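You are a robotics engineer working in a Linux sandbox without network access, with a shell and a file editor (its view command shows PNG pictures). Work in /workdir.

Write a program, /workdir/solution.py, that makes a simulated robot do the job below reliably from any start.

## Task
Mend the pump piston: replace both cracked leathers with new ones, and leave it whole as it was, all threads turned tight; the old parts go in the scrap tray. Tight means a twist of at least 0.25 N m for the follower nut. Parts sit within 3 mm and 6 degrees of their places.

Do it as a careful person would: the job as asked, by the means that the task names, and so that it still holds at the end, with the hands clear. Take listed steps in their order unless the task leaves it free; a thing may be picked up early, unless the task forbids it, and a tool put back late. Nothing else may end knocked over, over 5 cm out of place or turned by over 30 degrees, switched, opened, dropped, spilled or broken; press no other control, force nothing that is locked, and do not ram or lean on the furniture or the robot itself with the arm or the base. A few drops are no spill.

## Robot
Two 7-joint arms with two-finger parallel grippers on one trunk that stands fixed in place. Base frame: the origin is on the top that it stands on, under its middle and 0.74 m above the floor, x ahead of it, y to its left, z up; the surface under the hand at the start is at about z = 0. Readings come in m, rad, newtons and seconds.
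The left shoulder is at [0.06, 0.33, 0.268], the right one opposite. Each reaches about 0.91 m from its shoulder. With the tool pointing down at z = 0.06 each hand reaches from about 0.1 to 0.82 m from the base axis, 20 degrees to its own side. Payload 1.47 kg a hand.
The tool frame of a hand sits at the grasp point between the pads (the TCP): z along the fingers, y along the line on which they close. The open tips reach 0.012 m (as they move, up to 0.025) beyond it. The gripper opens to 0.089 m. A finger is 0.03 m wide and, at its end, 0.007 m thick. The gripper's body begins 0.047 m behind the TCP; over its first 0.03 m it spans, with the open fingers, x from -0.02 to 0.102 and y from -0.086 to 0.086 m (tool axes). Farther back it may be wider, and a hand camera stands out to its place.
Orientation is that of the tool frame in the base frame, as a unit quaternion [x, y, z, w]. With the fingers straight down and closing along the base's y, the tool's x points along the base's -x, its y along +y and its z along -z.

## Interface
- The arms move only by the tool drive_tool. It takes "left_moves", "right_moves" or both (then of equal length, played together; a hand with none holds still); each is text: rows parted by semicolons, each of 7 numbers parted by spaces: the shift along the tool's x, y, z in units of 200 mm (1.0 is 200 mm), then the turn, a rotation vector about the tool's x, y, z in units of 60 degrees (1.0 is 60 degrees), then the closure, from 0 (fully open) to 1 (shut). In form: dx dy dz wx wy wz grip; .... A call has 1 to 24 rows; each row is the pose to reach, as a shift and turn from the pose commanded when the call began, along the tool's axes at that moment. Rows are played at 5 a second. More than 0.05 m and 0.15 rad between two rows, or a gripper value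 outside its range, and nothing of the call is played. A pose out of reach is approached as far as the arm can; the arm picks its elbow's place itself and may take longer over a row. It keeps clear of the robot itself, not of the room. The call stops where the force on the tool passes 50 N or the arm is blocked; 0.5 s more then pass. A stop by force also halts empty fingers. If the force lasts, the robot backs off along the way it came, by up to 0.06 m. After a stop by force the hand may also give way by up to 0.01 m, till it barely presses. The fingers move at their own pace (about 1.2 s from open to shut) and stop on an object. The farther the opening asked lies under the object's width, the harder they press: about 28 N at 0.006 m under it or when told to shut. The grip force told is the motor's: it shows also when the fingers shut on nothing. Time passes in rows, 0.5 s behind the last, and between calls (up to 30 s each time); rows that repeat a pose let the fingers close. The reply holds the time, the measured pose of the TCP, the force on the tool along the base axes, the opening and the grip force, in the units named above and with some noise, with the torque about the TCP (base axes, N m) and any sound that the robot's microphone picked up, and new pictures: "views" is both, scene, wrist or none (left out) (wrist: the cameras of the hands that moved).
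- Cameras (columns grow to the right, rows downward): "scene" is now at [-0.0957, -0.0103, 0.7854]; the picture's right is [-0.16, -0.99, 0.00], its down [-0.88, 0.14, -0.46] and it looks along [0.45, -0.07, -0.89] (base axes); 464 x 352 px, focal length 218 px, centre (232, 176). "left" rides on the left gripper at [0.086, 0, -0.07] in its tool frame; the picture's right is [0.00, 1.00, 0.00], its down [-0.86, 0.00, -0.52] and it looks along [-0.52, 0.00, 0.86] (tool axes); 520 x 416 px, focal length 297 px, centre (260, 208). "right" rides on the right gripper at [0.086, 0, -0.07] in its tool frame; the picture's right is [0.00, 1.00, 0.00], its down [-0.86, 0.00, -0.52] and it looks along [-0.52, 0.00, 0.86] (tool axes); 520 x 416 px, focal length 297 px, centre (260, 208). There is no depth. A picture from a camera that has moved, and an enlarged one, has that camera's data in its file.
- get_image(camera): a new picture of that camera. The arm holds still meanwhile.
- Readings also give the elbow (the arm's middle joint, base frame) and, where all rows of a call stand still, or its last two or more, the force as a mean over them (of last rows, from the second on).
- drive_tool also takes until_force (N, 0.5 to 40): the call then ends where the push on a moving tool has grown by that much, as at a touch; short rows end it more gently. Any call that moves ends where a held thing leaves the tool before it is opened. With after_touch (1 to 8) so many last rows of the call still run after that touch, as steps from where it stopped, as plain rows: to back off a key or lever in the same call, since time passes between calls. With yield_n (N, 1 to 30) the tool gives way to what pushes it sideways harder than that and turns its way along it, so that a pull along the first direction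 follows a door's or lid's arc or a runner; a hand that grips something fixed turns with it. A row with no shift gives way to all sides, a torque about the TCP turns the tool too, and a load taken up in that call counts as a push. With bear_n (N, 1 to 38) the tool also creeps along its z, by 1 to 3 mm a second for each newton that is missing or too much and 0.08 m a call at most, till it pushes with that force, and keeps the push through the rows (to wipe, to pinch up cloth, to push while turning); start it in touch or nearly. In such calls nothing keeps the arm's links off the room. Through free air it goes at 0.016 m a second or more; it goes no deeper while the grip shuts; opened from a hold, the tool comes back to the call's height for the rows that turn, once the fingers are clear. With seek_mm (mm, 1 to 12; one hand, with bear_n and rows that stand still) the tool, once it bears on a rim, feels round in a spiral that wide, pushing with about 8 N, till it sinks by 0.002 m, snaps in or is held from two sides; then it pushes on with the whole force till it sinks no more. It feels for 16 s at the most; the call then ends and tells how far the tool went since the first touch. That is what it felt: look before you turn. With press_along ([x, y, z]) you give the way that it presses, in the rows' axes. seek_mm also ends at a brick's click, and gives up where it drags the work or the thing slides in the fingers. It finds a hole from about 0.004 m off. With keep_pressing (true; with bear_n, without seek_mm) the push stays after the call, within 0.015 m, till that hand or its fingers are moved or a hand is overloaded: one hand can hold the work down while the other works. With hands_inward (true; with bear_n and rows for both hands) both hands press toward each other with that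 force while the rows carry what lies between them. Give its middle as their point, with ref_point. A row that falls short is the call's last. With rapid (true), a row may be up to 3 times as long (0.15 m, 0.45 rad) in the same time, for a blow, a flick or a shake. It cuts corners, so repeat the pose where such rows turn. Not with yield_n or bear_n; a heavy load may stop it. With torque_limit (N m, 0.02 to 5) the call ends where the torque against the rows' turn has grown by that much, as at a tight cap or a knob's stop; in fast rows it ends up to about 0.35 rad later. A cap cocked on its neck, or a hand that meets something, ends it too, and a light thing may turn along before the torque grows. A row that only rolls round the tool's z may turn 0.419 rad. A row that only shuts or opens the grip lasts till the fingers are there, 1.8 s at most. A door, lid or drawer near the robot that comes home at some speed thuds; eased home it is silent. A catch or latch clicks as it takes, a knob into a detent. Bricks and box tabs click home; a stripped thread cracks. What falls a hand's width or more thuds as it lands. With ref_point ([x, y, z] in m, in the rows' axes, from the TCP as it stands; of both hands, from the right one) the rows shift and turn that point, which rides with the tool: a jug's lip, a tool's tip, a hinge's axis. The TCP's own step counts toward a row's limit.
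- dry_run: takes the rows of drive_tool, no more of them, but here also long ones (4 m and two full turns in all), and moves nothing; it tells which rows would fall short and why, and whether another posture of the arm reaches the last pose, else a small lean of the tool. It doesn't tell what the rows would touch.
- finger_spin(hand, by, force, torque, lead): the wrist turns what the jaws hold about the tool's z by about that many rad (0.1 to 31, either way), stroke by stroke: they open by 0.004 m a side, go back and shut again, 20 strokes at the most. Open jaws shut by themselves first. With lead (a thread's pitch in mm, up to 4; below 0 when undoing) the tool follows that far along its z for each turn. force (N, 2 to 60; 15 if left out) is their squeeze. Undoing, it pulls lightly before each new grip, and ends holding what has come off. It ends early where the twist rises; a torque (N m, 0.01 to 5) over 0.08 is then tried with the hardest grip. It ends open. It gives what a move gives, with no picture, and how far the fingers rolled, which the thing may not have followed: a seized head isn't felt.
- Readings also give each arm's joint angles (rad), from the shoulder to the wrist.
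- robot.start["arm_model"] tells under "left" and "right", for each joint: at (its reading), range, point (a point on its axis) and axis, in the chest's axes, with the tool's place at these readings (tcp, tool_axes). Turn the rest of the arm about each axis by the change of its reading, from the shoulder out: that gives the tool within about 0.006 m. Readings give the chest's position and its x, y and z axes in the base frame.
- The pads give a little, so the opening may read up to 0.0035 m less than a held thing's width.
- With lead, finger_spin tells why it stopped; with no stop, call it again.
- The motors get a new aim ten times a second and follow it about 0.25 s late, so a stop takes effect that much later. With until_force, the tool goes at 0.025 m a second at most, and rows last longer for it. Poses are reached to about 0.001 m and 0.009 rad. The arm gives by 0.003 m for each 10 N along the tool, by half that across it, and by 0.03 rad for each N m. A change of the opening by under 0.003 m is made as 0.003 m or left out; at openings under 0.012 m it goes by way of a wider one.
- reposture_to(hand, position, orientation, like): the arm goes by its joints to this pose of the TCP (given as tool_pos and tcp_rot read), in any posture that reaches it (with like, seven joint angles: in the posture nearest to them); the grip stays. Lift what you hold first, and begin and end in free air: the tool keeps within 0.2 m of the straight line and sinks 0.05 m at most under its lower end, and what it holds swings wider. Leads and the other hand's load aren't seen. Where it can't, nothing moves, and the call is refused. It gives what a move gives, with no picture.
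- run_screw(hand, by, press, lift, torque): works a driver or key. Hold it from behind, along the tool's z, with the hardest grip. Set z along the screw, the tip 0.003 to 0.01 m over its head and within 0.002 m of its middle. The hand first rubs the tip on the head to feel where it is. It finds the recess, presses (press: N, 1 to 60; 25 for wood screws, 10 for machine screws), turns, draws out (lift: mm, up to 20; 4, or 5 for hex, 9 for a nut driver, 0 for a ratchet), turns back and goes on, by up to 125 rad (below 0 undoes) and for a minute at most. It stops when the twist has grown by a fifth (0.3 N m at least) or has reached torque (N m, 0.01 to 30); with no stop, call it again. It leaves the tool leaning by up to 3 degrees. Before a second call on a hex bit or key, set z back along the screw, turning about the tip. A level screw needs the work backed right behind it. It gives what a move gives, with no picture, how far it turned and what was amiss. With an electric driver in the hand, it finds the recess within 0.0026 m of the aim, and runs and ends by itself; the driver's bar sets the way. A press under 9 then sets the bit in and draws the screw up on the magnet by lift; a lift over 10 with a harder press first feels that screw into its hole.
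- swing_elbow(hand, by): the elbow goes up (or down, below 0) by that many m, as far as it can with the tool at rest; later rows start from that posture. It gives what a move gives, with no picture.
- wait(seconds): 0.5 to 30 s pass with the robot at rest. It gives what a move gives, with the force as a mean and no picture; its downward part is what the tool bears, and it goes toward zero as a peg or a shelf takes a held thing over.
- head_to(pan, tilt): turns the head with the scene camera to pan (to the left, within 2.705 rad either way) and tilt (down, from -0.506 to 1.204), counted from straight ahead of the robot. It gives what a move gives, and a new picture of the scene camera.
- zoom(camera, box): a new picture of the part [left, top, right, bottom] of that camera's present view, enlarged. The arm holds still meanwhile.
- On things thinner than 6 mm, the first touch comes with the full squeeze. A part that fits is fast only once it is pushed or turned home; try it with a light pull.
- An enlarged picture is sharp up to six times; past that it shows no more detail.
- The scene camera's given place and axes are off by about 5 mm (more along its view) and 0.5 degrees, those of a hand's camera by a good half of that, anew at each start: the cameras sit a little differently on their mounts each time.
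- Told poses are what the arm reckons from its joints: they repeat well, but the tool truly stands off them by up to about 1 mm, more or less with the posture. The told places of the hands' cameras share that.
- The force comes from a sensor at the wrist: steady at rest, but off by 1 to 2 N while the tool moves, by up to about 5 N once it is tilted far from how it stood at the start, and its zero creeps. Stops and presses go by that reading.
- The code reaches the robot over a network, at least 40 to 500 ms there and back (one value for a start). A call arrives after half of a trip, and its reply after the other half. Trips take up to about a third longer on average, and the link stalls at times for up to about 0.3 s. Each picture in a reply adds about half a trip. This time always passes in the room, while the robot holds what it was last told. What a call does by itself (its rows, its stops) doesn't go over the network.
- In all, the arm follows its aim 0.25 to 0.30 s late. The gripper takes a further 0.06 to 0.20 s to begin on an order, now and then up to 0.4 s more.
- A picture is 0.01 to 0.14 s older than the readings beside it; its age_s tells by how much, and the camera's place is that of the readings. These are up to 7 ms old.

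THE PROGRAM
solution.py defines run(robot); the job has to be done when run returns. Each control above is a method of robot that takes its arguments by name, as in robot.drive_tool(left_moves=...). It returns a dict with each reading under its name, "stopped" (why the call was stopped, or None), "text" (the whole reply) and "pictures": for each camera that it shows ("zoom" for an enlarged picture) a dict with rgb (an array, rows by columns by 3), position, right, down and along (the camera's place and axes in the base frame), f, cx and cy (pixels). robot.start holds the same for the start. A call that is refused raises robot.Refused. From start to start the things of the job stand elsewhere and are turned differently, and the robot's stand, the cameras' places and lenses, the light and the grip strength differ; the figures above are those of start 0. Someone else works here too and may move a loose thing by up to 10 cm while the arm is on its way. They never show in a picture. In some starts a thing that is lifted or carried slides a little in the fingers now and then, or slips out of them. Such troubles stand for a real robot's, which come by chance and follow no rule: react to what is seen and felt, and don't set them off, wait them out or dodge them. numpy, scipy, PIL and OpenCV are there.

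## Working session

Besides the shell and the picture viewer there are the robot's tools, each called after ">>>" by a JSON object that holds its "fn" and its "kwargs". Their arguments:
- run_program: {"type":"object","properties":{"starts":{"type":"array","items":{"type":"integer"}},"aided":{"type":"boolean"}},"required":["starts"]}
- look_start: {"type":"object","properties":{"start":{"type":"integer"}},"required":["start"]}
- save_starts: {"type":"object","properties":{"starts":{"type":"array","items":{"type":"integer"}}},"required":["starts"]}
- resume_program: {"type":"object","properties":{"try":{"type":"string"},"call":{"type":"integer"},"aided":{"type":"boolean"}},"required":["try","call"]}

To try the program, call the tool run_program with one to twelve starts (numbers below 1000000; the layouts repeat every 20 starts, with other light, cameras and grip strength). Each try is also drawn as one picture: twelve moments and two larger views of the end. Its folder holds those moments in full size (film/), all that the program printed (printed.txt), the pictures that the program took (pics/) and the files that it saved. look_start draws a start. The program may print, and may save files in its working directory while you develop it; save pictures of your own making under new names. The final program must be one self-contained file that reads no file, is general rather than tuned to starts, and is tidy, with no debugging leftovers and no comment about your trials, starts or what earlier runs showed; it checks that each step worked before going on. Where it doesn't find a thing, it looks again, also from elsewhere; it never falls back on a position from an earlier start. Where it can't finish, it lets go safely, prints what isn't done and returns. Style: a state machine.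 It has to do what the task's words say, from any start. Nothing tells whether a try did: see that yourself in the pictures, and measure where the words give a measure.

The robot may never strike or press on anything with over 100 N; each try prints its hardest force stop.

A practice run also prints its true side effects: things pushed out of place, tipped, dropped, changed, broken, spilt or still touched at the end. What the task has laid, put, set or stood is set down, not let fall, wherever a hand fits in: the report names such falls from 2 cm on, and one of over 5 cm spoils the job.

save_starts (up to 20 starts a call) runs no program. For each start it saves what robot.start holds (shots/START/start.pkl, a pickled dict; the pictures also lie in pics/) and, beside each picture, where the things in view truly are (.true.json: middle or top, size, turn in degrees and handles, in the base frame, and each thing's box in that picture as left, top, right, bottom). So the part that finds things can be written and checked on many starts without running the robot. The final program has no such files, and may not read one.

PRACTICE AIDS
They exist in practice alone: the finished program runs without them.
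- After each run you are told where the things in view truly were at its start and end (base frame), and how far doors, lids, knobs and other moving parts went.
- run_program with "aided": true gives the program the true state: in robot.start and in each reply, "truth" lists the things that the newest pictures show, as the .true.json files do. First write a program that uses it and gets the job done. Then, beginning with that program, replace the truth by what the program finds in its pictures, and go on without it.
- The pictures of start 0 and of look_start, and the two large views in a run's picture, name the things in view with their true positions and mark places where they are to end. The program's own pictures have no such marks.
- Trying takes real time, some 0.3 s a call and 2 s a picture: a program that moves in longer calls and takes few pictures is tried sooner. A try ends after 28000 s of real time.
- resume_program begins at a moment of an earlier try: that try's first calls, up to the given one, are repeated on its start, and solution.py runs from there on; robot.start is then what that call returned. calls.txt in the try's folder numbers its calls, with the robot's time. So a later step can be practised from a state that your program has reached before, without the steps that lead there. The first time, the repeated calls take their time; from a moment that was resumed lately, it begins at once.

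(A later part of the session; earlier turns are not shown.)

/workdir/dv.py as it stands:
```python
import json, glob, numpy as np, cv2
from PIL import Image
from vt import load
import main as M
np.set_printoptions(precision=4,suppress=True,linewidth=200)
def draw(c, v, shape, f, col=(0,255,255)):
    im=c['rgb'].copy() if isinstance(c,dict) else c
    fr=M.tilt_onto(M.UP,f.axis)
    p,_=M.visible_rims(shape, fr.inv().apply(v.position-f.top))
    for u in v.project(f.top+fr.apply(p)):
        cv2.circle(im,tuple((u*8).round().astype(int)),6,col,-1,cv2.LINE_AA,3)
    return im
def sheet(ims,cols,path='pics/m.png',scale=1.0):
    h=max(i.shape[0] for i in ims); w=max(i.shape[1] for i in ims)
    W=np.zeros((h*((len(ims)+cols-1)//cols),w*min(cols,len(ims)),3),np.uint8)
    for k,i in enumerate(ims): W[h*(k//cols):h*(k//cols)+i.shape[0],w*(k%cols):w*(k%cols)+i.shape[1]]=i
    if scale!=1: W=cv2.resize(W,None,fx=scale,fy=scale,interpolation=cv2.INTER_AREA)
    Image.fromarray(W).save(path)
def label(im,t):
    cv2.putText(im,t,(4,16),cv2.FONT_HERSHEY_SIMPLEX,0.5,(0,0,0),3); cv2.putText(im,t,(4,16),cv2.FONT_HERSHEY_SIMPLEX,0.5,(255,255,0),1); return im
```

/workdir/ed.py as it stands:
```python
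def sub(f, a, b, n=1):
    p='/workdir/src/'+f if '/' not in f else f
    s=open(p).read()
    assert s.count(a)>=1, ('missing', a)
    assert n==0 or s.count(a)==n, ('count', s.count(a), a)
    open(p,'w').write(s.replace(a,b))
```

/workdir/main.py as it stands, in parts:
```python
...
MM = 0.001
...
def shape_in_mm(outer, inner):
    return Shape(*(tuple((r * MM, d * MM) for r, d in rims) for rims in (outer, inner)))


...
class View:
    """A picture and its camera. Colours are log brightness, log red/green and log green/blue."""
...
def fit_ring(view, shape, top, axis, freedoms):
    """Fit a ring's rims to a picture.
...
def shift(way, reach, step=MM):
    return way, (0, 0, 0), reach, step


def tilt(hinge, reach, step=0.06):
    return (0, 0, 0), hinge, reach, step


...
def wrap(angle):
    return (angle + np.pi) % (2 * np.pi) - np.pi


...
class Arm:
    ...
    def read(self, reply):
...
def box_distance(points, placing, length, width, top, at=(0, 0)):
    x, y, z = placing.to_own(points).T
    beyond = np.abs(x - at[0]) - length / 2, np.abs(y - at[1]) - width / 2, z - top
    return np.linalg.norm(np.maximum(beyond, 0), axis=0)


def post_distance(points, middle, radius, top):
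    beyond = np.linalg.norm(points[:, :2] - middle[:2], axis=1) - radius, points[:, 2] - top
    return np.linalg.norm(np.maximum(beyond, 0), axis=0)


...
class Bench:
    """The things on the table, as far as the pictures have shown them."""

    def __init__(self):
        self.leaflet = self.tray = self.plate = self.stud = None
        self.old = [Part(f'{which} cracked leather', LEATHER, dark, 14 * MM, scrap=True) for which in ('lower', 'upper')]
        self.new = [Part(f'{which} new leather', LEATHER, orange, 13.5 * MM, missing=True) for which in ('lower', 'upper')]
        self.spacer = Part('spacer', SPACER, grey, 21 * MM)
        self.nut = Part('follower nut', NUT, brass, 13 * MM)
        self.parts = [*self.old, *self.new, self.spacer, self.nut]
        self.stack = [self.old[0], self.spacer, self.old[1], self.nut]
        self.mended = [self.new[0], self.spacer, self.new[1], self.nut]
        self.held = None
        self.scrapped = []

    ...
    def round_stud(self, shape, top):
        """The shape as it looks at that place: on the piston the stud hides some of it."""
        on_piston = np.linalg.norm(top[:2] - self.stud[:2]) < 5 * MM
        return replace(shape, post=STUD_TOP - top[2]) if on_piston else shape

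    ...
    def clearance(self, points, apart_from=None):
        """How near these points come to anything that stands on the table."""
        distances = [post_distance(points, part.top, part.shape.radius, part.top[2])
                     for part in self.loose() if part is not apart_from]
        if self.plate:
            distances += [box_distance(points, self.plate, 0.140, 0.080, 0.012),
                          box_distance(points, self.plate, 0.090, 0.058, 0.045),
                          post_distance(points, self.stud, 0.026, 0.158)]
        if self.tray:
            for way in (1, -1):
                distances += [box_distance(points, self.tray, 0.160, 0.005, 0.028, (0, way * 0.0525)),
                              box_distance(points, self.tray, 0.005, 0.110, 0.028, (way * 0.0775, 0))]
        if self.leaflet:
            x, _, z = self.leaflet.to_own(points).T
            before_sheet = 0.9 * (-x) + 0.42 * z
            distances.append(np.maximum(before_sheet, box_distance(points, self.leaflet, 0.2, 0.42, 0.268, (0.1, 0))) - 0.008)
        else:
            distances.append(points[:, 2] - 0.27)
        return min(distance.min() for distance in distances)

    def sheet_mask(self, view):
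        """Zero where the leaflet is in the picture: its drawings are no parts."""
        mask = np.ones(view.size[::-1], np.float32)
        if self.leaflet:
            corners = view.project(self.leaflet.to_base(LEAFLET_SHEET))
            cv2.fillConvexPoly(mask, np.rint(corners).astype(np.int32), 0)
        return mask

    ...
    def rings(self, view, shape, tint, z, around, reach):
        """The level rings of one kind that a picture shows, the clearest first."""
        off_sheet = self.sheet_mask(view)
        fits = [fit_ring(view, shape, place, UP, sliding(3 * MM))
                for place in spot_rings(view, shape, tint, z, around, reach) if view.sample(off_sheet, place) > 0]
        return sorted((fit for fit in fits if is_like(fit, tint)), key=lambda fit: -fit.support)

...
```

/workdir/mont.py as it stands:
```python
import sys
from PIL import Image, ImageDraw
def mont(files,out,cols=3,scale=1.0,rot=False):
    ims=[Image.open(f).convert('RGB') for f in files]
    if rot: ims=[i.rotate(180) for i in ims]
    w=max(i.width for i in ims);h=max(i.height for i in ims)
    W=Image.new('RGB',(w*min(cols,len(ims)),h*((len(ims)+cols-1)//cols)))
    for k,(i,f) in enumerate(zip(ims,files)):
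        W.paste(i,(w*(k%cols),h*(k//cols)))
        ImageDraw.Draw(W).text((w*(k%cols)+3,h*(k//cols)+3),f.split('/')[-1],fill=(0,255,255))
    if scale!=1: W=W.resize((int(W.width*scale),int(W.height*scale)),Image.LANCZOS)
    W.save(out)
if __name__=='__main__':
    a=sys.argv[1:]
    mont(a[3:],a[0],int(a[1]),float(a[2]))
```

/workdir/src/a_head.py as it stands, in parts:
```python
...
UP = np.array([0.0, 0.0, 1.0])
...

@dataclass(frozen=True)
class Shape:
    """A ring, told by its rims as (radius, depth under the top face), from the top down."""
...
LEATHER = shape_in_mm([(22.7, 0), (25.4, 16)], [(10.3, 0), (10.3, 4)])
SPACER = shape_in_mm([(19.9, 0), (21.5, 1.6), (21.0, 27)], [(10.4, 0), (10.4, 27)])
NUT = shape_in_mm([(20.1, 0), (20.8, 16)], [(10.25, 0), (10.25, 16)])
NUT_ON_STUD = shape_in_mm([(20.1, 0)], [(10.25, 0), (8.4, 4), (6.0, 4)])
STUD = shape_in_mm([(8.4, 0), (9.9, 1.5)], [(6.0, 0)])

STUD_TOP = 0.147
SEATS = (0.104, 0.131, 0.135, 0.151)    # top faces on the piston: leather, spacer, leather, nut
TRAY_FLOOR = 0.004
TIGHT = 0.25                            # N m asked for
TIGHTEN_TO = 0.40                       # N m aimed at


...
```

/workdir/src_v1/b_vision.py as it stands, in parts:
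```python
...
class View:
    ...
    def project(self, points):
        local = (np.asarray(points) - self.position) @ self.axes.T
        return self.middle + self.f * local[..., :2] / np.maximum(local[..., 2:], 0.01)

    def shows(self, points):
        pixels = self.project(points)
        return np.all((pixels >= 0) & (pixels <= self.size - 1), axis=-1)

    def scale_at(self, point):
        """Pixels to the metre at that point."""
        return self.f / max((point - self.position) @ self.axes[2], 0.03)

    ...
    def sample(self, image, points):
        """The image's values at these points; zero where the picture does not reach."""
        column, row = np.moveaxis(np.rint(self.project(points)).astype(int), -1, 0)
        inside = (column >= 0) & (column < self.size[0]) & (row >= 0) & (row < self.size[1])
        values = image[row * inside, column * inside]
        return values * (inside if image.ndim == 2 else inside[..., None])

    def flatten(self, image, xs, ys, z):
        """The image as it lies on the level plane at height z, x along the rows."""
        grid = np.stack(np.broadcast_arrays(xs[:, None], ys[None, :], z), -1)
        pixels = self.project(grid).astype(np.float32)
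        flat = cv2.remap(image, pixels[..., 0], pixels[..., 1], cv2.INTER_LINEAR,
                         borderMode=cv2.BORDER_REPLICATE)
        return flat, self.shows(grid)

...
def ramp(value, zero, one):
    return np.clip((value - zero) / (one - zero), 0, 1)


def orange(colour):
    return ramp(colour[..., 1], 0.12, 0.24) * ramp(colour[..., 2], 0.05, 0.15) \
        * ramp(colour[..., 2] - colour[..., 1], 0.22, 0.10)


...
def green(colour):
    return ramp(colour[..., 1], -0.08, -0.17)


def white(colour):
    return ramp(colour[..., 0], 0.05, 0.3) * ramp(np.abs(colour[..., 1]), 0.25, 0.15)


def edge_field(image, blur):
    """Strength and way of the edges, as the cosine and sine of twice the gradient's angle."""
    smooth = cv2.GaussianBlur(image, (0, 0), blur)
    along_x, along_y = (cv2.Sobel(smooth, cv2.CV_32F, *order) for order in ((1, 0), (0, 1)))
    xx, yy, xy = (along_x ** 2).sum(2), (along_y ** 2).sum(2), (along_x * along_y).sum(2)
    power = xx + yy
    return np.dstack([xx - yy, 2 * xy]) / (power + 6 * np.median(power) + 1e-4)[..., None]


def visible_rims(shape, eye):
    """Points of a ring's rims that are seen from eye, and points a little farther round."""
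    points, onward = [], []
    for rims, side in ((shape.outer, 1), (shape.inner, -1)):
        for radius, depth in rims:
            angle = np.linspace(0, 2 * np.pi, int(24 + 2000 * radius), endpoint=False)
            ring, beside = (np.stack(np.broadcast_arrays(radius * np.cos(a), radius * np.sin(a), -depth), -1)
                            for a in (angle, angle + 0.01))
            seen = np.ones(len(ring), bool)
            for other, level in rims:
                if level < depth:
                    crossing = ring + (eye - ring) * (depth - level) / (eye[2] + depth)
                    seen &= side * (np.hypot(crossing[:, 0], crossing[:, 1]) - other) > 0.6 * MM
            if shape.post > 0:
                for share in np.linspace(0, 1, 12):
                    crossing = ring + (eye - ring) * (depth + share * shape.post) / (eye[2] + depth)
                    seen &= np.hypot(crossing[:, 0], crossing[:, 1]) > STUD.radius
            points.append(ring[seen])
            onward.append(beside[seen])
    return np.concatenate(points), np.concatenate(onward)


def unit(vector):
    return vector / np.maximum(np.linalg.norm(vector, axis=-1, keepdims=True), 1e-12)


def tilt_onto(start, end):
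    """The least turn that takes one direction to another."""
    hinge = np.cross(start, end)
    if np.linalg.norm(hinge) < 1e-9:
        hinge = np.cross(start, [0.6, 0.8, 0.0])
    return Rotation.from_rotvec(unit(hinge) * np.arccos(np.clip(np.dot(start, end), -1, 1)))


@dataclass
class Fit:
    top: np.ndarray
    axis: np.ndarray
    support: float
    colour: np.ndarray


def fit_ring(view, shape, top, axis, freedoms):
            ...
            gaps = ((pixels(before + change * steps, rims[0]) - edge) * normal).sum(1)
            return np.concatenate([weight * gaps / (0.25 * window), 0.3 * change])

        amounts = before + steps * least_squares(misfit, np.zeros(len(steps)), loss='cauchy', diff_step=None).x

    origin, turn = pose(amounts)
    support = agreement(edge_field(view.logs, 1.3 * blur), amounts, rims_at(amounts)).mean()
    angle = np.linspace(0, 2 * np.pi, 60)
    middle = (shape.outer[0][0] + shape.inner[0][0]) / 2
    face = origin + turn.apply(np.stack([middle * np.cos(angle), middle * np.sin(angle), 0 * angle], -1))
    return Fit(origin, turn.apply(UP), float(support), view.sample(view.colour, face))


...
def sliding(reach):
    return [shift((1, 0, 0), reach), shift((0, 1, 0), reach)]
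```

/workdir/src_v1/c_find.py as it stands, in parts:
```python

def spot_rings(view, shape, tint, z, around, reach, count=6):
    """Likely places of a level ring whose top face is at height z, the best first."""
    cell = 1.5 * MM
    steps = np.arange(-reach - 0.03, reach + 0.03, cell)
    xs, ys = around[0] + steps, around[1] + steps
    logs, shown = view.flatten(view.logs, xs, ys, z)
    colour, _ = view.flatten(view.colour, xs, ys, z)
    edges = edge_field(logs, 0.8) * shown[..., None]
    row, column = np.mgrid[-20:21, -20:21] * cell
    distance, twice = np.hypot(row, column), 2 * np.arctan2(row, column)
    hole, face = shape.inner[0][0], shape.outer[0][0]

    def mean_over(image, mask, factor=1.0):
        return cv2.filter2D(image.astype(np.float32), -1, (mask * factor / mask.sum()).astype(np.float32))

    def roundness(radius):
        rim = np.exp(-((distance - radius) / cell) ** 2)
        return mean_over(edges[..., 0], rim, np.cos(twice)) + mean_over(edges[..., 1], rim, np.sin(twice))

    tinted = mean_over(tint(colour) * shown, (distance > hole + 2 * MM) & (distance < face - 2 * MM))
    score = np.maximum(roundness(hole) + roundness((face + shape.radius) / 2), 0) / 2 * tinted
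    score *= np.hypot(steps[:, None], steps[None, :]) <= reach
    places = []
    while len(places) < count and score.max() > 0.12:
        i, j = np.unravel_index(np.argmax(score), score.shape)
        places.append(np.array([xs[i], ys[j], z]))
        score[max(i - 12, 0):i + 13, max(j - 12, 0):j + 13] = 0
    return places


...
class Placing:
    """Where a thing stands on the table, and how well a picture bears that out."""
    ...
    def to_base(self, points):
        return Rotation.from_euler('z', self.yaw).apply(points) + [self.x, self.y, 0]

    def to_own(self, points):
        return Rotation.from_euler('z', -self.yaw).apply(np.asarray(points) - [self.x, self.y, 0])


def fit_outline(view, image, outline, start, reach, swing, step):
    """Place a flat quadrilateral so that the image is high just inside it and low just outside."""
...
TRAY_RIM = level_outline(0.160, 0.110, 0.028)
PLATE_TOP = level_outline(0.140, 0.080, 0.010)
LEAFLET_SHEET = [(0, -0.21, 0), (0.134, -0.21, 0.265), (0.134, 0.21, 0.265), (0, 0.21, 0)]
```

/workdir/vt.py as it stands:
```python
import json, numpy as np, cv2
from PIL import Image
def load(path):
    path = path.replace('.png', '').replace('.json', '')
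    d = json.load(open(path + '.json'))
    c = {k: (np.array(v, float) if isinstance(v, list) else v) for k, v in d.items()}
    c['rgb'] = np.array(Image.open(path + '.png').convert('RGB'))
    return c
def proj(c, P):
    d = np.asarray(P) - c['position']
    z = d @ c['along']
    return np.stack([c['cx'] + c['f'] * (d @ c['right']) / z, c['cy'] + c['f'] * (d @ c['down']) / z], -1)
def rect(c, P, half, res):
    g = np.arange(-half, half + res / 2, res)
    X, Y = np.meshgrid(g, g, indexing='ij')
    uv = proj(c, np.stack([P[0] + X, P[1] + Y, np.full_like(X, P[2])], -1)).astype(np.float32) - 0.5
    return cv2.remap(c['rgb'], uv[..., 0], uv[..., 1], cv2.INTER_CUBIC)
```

>>> {"fn": "resume_program", "kwargs": {"try": "024_start41", "call": 146}}

```text
start 41: the program ran to its end; ended at 372 s after 23 calls; force stops 0; side effects: piston leather1 is still touched; picture: runs/025_start41/film.png
truly, at the start (base frame, m): new leather middle [0.317, 0.162, 0.008], turned 152.0 degrees; new leather middle [0.336, -0.004, 0.008], turned 84.0 degrees; follower nut middle [0.28, -0.11, 0.143], turned -90.0 degrees; cracked leather middle [0.28, -0.11, 0.096], turned -90.0 degrees; cracked leather middle [0.28, -0.11, 0.127], turned -90.0 degrees; scrap tray top [0.29, -0.36, 0.004], turned -93.0 degrees; leaflet middle [0.532, -0.033, 0.133], turned -99.0 degrees; scrap tray middle [0.29, -0.36, 0.014], turned -93.0 degrees
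truly, at the end (base frame, m): spacer ring middle [0.15, -0.109, 0.014], turned -88.0 degrees; new leather middle [0.317, 0.162, 0.008], turned 152.0 degrees; new leather middle [0.3, -0.002, 0.421], turned -179.0 degrees; follower nut middle [0.238, 0.045, 0.008], turned -126.0 degrees; cracked leather middle [0.29, -0.395, 0.012], turned -83.0 degrees; cracked leather middle [0.292, -0.323, 0.012], turned -88.0 degrees; scrap tray top [0.29, -0.36, 0.004], turned -93.0 degrees; leaflet middle [0.532, -0.033, 0.133], turned -99.0 degrees
R [ 0.377 -0.176  0.438  1.717  0.073  1.588 -0.501] L [ 0.058 -0.606 -0.003  1.574  0.     2.175 -1.485]
Ra True [ 0.3541 -0.7549  0.      2.7352  1.717   1.247  -2.0042] -90.0 [ 0.      1.5708 -0.    ]
[ 0.819 -0.812 -0.316  2.733  1.616  0.934 -2.035]
(1, 0, 0) -180.0 [ 1.5708 -0.     -0.    ] [-0.0729 -0.8099 -0.      2.771   1.543   1.6381 -0.3911] every row is in reach
(-1, 0, 0) 0.0 [-1.5708  0.      0.    ] [-0.073  -0.8101 -0.      2.7713  1.543   1.6381 -3.5328] every row is in reach
[ 1.358 -1.543 -0.908  2.896  0.382  0.424 -2.85 ]
None [ 0.0006  0.0002 -0.0007] [ 0.4 -0.5 -0.3] [0.  1.2 0.3]
```

```bash
cd /workdir && ls runs/025_start41/pics | tail -30 | tr '\n' ' '; python3 - <<'E'
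import glob
from mont import mont
fs=sorted(glob.glob('runs/025_start41/pics/*.png'))[-7:]
mont(fs,'pics/m.png',4,0.7)
E
```

```text
182_left.json 182_left.png 183_zoom.json 183_zoom.png 185_zoom.json 185_zoom.png 187_zoom.json 187_zoom.png 188_zoom.json 188_zoom.png 189_scene.json 189_scene.png 191_zoom.json 191_zoom.png 
```

View /workdir/pics/m.png

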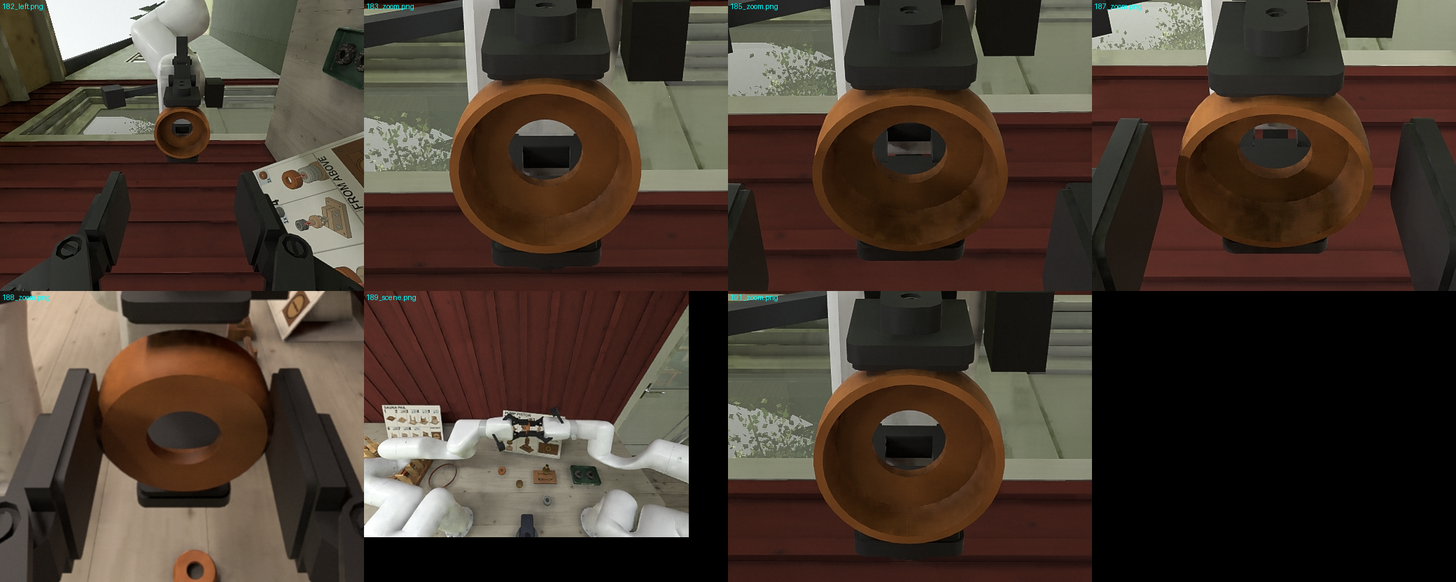

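```bash
cd /workdir && cp -r src src_v2 && cat > t8.py <<'E'
import pickle
from dv import *
from main import *
pic,top,axis=pickle.load(open('runs/025_start41/under.pkl','rb'))
v=View(pic); lip=top-0.016*axis
fr=[shift((1,0,0),3*MM),shift((0,0,1),3*MM),shift((0,1,0),6*MM,2*MM),tilt((1,0,0),0.06),tilt((0,0,1),0.06)]
for a in (22.0,22.4,22.8,23.2):
  print(a,[ '%.2f'%fit_ring(v,shape_in_mm([(25.4,0),(22.7,16)],[(a,0),(b,12),(10.3,12),(10.3,16)]),lip,-axis,fr).support for b in (19.5,20,20.5,21)])
S=shape_in_mm([(25.4,0),(22.7,16)],[(22.6,0),(20.3,12),(10.3,12),(10.3,16)])
f=fit_ring(v,S,lip,-axis,fr); print(f.top-lip,f.axis,f.support)
sheet([draw(pic,v,S,f)],1,scale=1.3)
E
python3 t8.py
```

```text
22.0 ['0.51', '0.55', '0.58', '0.53']
22.4 ['0.54', '0.62', '0.62', '0.57']
22.8 ['0.67', '0.68', '0.75', '0.70']
23.2 ['0.65', '0.66', '0.72', '0.69']
[ 0.0017 -0.0044  0.0002] [0.0049 1.     0.0013] 0.7182225725229787
```

View /workdir/pics/m.png

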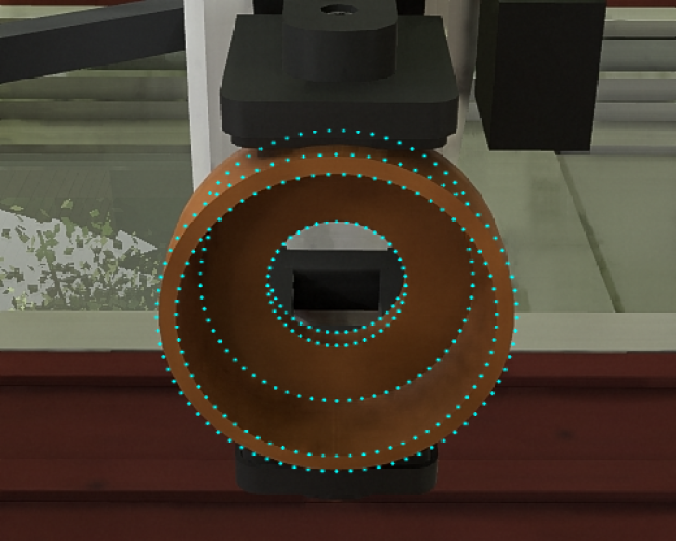

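```bash
cd /workdir && python3 - <<'E'
from ed import sub
sub('a_head.py','''SPACER = shape''','''UPTURNED = shape_in_mm([(25.4, 0), (22.7, 16)], [(22.9, 0), (20.5, 12), (10.3, 12), (10.3, 16)])   # a leather, cup up
SPACER = shape''')
sub('a_head.py','''STUD = shape_in_mm([(8.4, 0), (9.9, 1.5)], [(6.0, 0)])

STUD_TOP = 0.147
''','''
STUD_RADIUS, STUD_TOP = 0.0099, 0.147
''')
sub('a_head.py','''TIGHT = 0.25                            # N m asked for
TIGHTEN_TO = 0.40                       # N m aimed at
''','''TIGHTEN_TO = 0.40                       # N m, safely over the 0.25 that is asked for
''')
sub('b_vision.py','STUD.radius','STUD_RADIUS')
sub('b_vision.py','''    return np.concatenate(points), np.concatenate(onward)
''','''    away = np.hypot(eye[0], eye[1])
    if eye[2] < 0.55 * away:            # from the side its flanks show as two lines
        depth = np.arange(2 * MM, shape.height, 1.5 * MM)
        radius = np.interp(depth, *np.transpose(shape.outer)[::-1])
        for way in (1, -1):
            angle = np.arctan2(eye[1], eye[0]) + way * np.arccos(min(shape.radius / away, 1))
            points.append(np.stack([radius * np.cos(angle), radius * np.sin(angle), -depth], -1))
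            onward.append(points[-1] - 0.2 * MM * UP)
    return np.concatenate(points), np.concatenate(onward)
''')
sub('b_vision.py','''class Fit:
    top''','''class Fit:
    shape: Shape
    top''')
sub('b_vision.py','''    middle = (shape.outer[0][0] + shape.inner[0][0]) / 2
    face = origin + turn.apply(np.stack([middle * np.cos(angle), middle * np.sin(angle), 0 * angle], -1))
    return Fit(origin,''','''    face = origin + turn.apply(0.74 * shape.outer[0][0] * np.stack([np.cos(angle), np.sin(angle), 0 * angle], -1))
    return Fit(shape, origin,''')
sub('b_vision.py','''def edge_field(''','''def unlike_table(colour):
    return np.maximum(ramp(np.abs(colour[..., 1:]).sum(-1), 0.04, 0.10), ramp(colour[..., 0], -0.6, -0.9))


def edge_field(''')
sub('b_vision.py','''    return [shift((1, 0, 0), reach), shift((0, 1, 0), reach)]
''','''    return [shift((1, 0, 0), reach), shift((0, 1, 0), reach)]


def fit_tumbled(view, shapes, centre):
    """Fit a ring that may lie in any way, with its centre within about 0.02 m of the line of sight to that point."""
    scale, spot = view.scale_at(centre), view.project(centre)
    shrink = min(1.0, 1 / (MM * scale))
    edges = edge_field(cv2.resize(view.logs, None, fx=shrink, fy=shrink, interpolation=cv2.INTER_AREA), 1.0)
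    edges = cv2.copyMakeBorder(edges, 60, 60, 60, 60, cv2.BORDER_CONSTANT)
    column, row = np.clip(np.rint((spot + 0.5) * shrink - 0.5).astype(int), 0, np.array(edges.shape[1::-1]) - 121)
    edges = edges[row:row + 121, column:column + 121]
    facing = tilt_onto(UP, unit(view.position - centre))
    guesses = []
    for shape, k in itertools.product(shapes, range(400)):
        slope, bearing = np.arccos(1 - (k + 0.5) / 400), 2.39996 * k        # an even spread over half a sphere
        axis = facing.apply([np.sin(slope) * np.cos(bearing), np.sin(slope) * np.sin(bearing), np.cos(slope)])
        top, turn = centre + shape.height / 2 * axis, tilt_onto(UP, axis)
        points, onward = (view.project(top + turn.apply(rim))
                          for rim in visible_rims(shape, turn.inv().apply(view.position - top)))
        twice = 2 * np.arctan2(*(onward - points).T[::-1])
        pattern = np.zeros((77, 77, 2), np.float32)
        cells = np.clip(np.rint((points - spot) * shrink).astype(int) + 38, 0, 76)
        np.add.at(pattern, (cells[:, 1], cells[:, 0]), -np.stack([np.cos(twice), np.sin(twice)], -1) / len(points))
        _, score, _, best = cv2.minMaxLoc(cv2.matchTemplate(edges, pattern, cv2.TM_CCORR))
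        guesses.append((score, shape, top + (np.array(best) - 22) / (shrink * scale) @ view.axes[:2], axis))
    fits = []
    for _, shape, top, axis in sorted(guesses, key=lambda guess: -guess[0]):
        if len(fits) < 5 and all(fit.shape is not shape or fit.axis @ axis < 0.96 for fit in fits):
            hinges = tilt_onto(UP, axis).as_matrix().T[:2]
            depth = 0.02 * np.linalg.norm(top - view.position)
            fit = fit_ring(view, shape, top, axis, [*(shift(way, MM) for way in view.axes[:2]),
                                                    shift(unit(top - view.position), 2 * depth, depth),
                                                    *(tilt(hinge, 0.06) for hinge in hinges)])
            fits.append(fit)
    return max(fits, key=lambda fit: fit.support)
''')
s=open('src/c_find.py').read()
a=s.index('def spot_rings'); b=s.index('@dataclass\nclass Placing')
s=s[:a]+'''class Plan:
    """A picture as it lies on a level plane, for a search round one place."""
    CELL = 1.5 * MM
    ROW, COLUMN = np.mgrid[-28:29, -28:29] * CELL
    DISTANCE = np.hypot(ROW, COLUMN)

    def __init__(self, view, z, around, reach):
        steps = np.arange(-reach - 0.03, reach + 0.03, self.CELL)
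        self.xs, self.ys, self.z = around[0] + steps, around[1] + steps, z
        self.within = np.hypot(steps[:, None], steps[None, :]) <= reach
        self.logs, self.shown = view.flatten(view.logs, self.xs, self.ys, z)
        self.colour, _ = view.flatten(view.colour, self.xs, self.ys, z)

    def mean_over(self, image, mask, factor=1.0):
        return cv2.filter2D((image * self.shown).astype(np.float32), -1, (mask * factor / mask.sum()).astype(np.float32))

    def mean_between(self, image, inner, outer):
        return self.mean_over(image, (self.DISTANCE >= inner) & (self.DISTANCE < outer))

    def peaks(self, score, least, count):
        score, places = score * self.within, []
        while len(places) < count and score.max() > least:
            i, j = np.unravel_index(np.argmax(score), score.shape)
            places.append(np.array([self.xs[i], self.ys[j], self.z]))
            score[max(i - 12, 0):i + 13, max(j - 12, 0):j + 13] = 0
        return places

    def rings(self, shape, tint):
        """Likely places of a level ring whose top face lies in the plane, the best first."""
        edges, twice = edge_field(self.logs, 0.8), 2 * np.arctan2(self.ROW, self.COLUMN)
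        hole, face = shape.inner[0][0], shape.outer[0][0]
        roundness = 0
        for radius in (hole, (face + shape.radius) / 2):
            rim = np.exp(-((self.DISTANCE - radius) / self.CELL) ** 2)
            roundness += self.mean_over(edges[..., 0], rim, np.cos(twice)) + self.mean_over(edges[..., 1], rim, np.sin(twice))
        tinted = self.mean_between(tint(self.colour), 0.0122, face - 2 * MM)
        return self.peaks(np.maximum(roundness, 0) / 2 * tinted, 0.12, 6)

    def patches(self, tint):
        """Places of patches of that tint and of about a part's size, the clearest first."""
        tinted = tint(self.colour) * unlike_table(self.colour)
        return self.peaks(self.mean_between(tinted, 0, 0.021) - self.mean_between(tinted, 0.030, 0.042), 0.25, 30)


'''+s[b:]
open('src/c_find.py','w').write(s)
E
cat > src/e_bench.py <<'E'


# ------------------------------------------------------------------ what is known of the table

@dataclass(eq=False)
class Part:
    name: str
    shape: Shape                # as it lies
    tint: object                # how like its own colour a pixel is
    grip_depth: float           # of the finger tips under its top face
    scrap: bool = False
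    missing: bool = False
    fallen: bool = False        # it may lie in any way
    top: np.ndarray = None      # middle of the top face, where it was last seen
    axis: tuple = (0, 0, 1)     # stands out of the top face

    @property
    def width(self):
        return 2 * self.shape.radius

    @property
    def centre(self):
        return self.top - self.shape.height / 2 * np.array(self.axis)

    @property
    def is_leather(self):
        return self.shape in (LEATHER, UPTURNED)

    def stand_at(self, top):
        self.top, self.axis, self.missing, self.fallen = top, UP, False, False

    def turn_over(self):
        """Count the other face as the top one."""
        self.top, self.axis = 2 * self.centre - self.top, -self.axis
        self.shape = {LEATHER: UPTURNED, UPTURNED: LEATHER}.get(self.shape, self.shape)

    def face_for(self, turn):
        """The face that a hand turned so takes as the top one, as its middle and its axis."""
        if not self.is_leather and turn.apply([0.6, 0, -0.8]) @ self.axis < 0:
            return 2 * self.centre - self.top, -self.axis
        return self.top, self.axis


class Bench:
    """The things on the table, as far as the pictures have shown them."""

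    def __init__(self):
        self.leaflet = self.tray = self.plate = self.stud = None
        self.old = [Part(f'{which} cracked leather', LEATHER, dark, 14 * MM, scrap=True) for which in ('lower', 'upper')]
        self.new = [Part(f'{which} new leather', LEATHER, orange, 13.5 * MM, missing=True) for which in ('lower', 'upper')]
        self.spacer = Part('spacer', SPACER, grey, 21 * MM)
        self.nut = Part('follower nut', NUT, brass, 13 * MM)
        self.parts = [*self.old, *self.new, self.spacer, self.nut]
        self.stack = [self.old[0], self.spacer, self.old[1], self.nut]
        self.mended = [self.new[0], self.spacer, self.new[1], self.nut]
        self.held = None
        self.scrapped = []

    @property
    def stripped(self):
        return not any(part.scrap for part in self.stack)

    def lost(self):
        return next((part for part in self.parts if part.missing), None)

    def lose(self, part, near):
        part.top, part.axis, part.missing, part.fallen = np.append(near[:2], part.shape.height), UP, True, True
        self.held = None
        self.scrapped = [other for other in self.scrapped if other is not part]

    def loose(self):
        return [part for part in self.parts if part is not self.held and part not in self.stack and not part.missing]

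    def place_piston(self, x, y, yaw):
        self.plate, self.stud = Placing(x, y, yaw), np.array([x, y, STUD_TOP])
        for part, seat in zip(self.stack, SEATS):
            part.stand_at(self.on_axis(seat))

    def on_axis(self, z):
        return np.array([self.stud[0], self.stud[1], z])

    def next_seat(self, part):
        """The height of a part's top face when it has been slid on: the nut stays on top of the thread."""
        return SEATS[len(self.stack)] + (6 * MM if part is self.nut else 0.0)

    def round_stud(self, shape, top):
        """The shape as it looks at that place: on the piston the stud hides some of it."""
        on_piston = np.linalg.norm(top[:2] - self.stud[:2]) < 5 * MM
        return replace(shape, post=STUD_TOP - top[2]) if on_piston else shape

    def floor_at(self, point):
        in_tray = np.all(np.abs(self.tray.to_own(point)[:2]) < (0.08, 0.055))
        return TRAY_FLOOR if in_tray else 0.0

    def clearance(self, points, apart_from=None):
        """How near these points come to anything that stands on the table."""
        distances = [post_distance(points, part.centre, part.shape.radius + 4 * MM * part.fallen,
                                   part.centre[2] + part.shape.radius if part.fallen else part.top[2])
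                     for part in self.loose() if part is not apart_from]
        if self.plate:
            distances += [box_distance(points, self.plate, 0.140, 0.080, 0.012),
                          box_distance(points, self.plate, 0.090, 0.058, 0.045),
                          post_distance(points, self.stud, 0.026, self.stack[-1].top[2] if self.stack else SEATS[0]),
                          post_distance(points, self.stud, 0.015, STUD_TOP)]
        if self.tray:
            for way in (1, -1):
                distances += [box_distance(points, self.tray, 0.160, 0.005, 0.028, (0, way * 0.0525)),
                              box_distance(points, self.tray, 0.005, 0.110, 0.028, (way * 0.0775, 0))]
        if self.leaflet:
            x, _, z = self.leaflet.to_own(points).T
            before_sheet = 0.9 * (-x) + 0.42 * z
            distances.append(np.maximum(before_sheet, box_distance(points, self.leaflet, 0.2, 0.42, 0.268, (0.1, 0))) - 0.008)
        else:
            distances.append(points[:, 2] - 0.27)
        return min(distance.min() for distance in distances)

    def sheet_mask(self, view):
        """Zero where the leaflet is in the picture: its drawings are no parts."""
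        mask = np.ones(view.size[::-1], np.float32)
        if self.leaflet:
            corners = view.project(self.leaflet.to_base(LEAFLET_SHEET))
            cv2.fillConvexPoly(mask, np.rint(corners).astype(np.int32), 0)
        return mask

    def find_leaflet(self, view):
        found = fit_outline(view, white(view.colour), LEAFLET_SHEET, Placing(0.35, 0, 0), 0.4, 1.4, 0.02)
        if found.score > 0.3:
            self.leaflet = found

    def find_tray(self, view):
        start, reach = (self.tray, 0.13) if self.tray else (Placing(0.3, 0, 0), 0.6)
        found = fit_outline(view, green(view.colour), TRAY_RIM, start, reach, np.pi / 2, 0.016)
        floor = found.to_base([(x, y, 0.02) for x in np.linspace(-0.07, 0.07, 9) for y in np.linspace(-0.045, 0.045, 7)])
        if found.score < 0.45 or view.sample(green(view.colour), floor).mean() < 0.45:
            return False
        found.yaw = start.yaw + wrap(2 * (found.yaw - start.yaw)) / 2
        for part in self.scrapped:
            part.top = found.to_base(self.tray.to_own(part.top))
        self.tray = found
        return True

    def find_piston(self, view):
        plate = fit_outline(view, orange(view.colour) * self.sheet_mask(view), PLATE_TOP,
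                            Placing(0.3, 0, 0), 0.5, np.pi / 2, 0.012)
        nuts = self.rings(view, NUT_ON_STUD, brass, SEATS[-1], (plate.x, plate.y), 0.03) if plate.score > 0.35 else []
        if nuts:
            self.place_piston(*nuts[0].top[:2], plate.yaw)

    def rings(self, view, shape, tint, z, around, reach):
        """The level rings of one kind that a picture shows, the clearest first."""
        off_sheet = self.sheet_mask(view)
        fits = [fit_ring(view, shape, place, UP, sliding(3 * MM))
                for place in Plan(view, z, around, reach).rings(shape, tint) if view.sample(off_sheet, place) > 0]
        return sorted((fit for fit in fits if is_like(fit, tint)), key=lambda fit: -fit.support)

    def is_taken(self, point, part):
        """Whether another loose part is known to lie there."""
        return any(np.linalg.norm(point[:2] - other.centre[:2]) < 0.025 for other in self.loose()
                   if other is not part and (other.tint is part.tint or part.fallen))

    def find_level(self, view, part, reach):
        """Look round its last place for a part that lies level on the table."""
        if not part.missing:
            fit = fit_ring(view, part.shape, part.top, UP, sliding(12 * MM))
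            if is_like(fit, part.tint):
                part.top = fit.top
                return True
        around = self.stud if part.top is None else part.top
        for fit in self.rings(view, part.shape, part.tint, part.shape.height, around, reach):
            if not self.is_taken(fit.top, part) and np.linalg.norm(fit.top[:2] - self.stud[:2]) > 0.03:
                part.stand_at(fit.top)
                return True
        return False

    def likely_places(self, view, part, reach):
        """Where a part that may lie in any way could have its centre, the likeliest first."""
        off_sheet = self.sheet_mask(view)
        places = [place for place in Plan(view, 0.014, part.top, reach).patches(part.tint)
                  if view.sample(off_sheet, place) > 0 and not self.is_taken(place, part)]
        places = places[:4] + [self.stud] * (part.missing and part.fallen)
        return [place for place in [part.centre] * (not part.missing) + places if view.shows(place)]

    def find_tumbled(self, view, part, place):
        """Look in a close picture for a part that may lie in any way."""
        fit = fit_tumbled(view, (LEATHER, UPTURNED) if part.is_leather else (part.shape,), place)
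        if not is_like(fit, part.tint) or self.is_taken(fit.top, part):
            return False
        lowest = min(fit.top[2] - depth * fit.axis[2] - radius * np.hypot(*fit.axis[:2]) for radius, depth in fit.shape.outer)
        above = lowest - self.floor_at(fit.top)
        sight = fit.top - view.position
        part.top = fit.top - sight * above / sight[2] if above < 0.012 else fit.top
        part.shape, part.axis, part.missing, part.fallen = fit.shape, fit.axis, False, True
        if part.axis[2] < {LEATHER: -0.35, UPTURNED: 0.35}.get(part.shape, 0.0):
            part.turn_over()
        return True

    def is_in_tray(self, view, part):
        return self.floor_at(part.top) > 0 and green(view.sample(view.colour, disc(part.top, 0.022))).mean() < 0.5


def is_like(fit, tint):
    return fit.support > 0.5 and tint(fit.colour).mean() > 0.5


def disc(middle, radius):
    x, y = np.mgrid[-1:1:13j, -1:1:13j].reshape(2, -1)
    return middle + radius * np.stack([x, y, 0 * x], -1)[np.hypot(x, y) <= 1]
E
```

```text
(no output)
```

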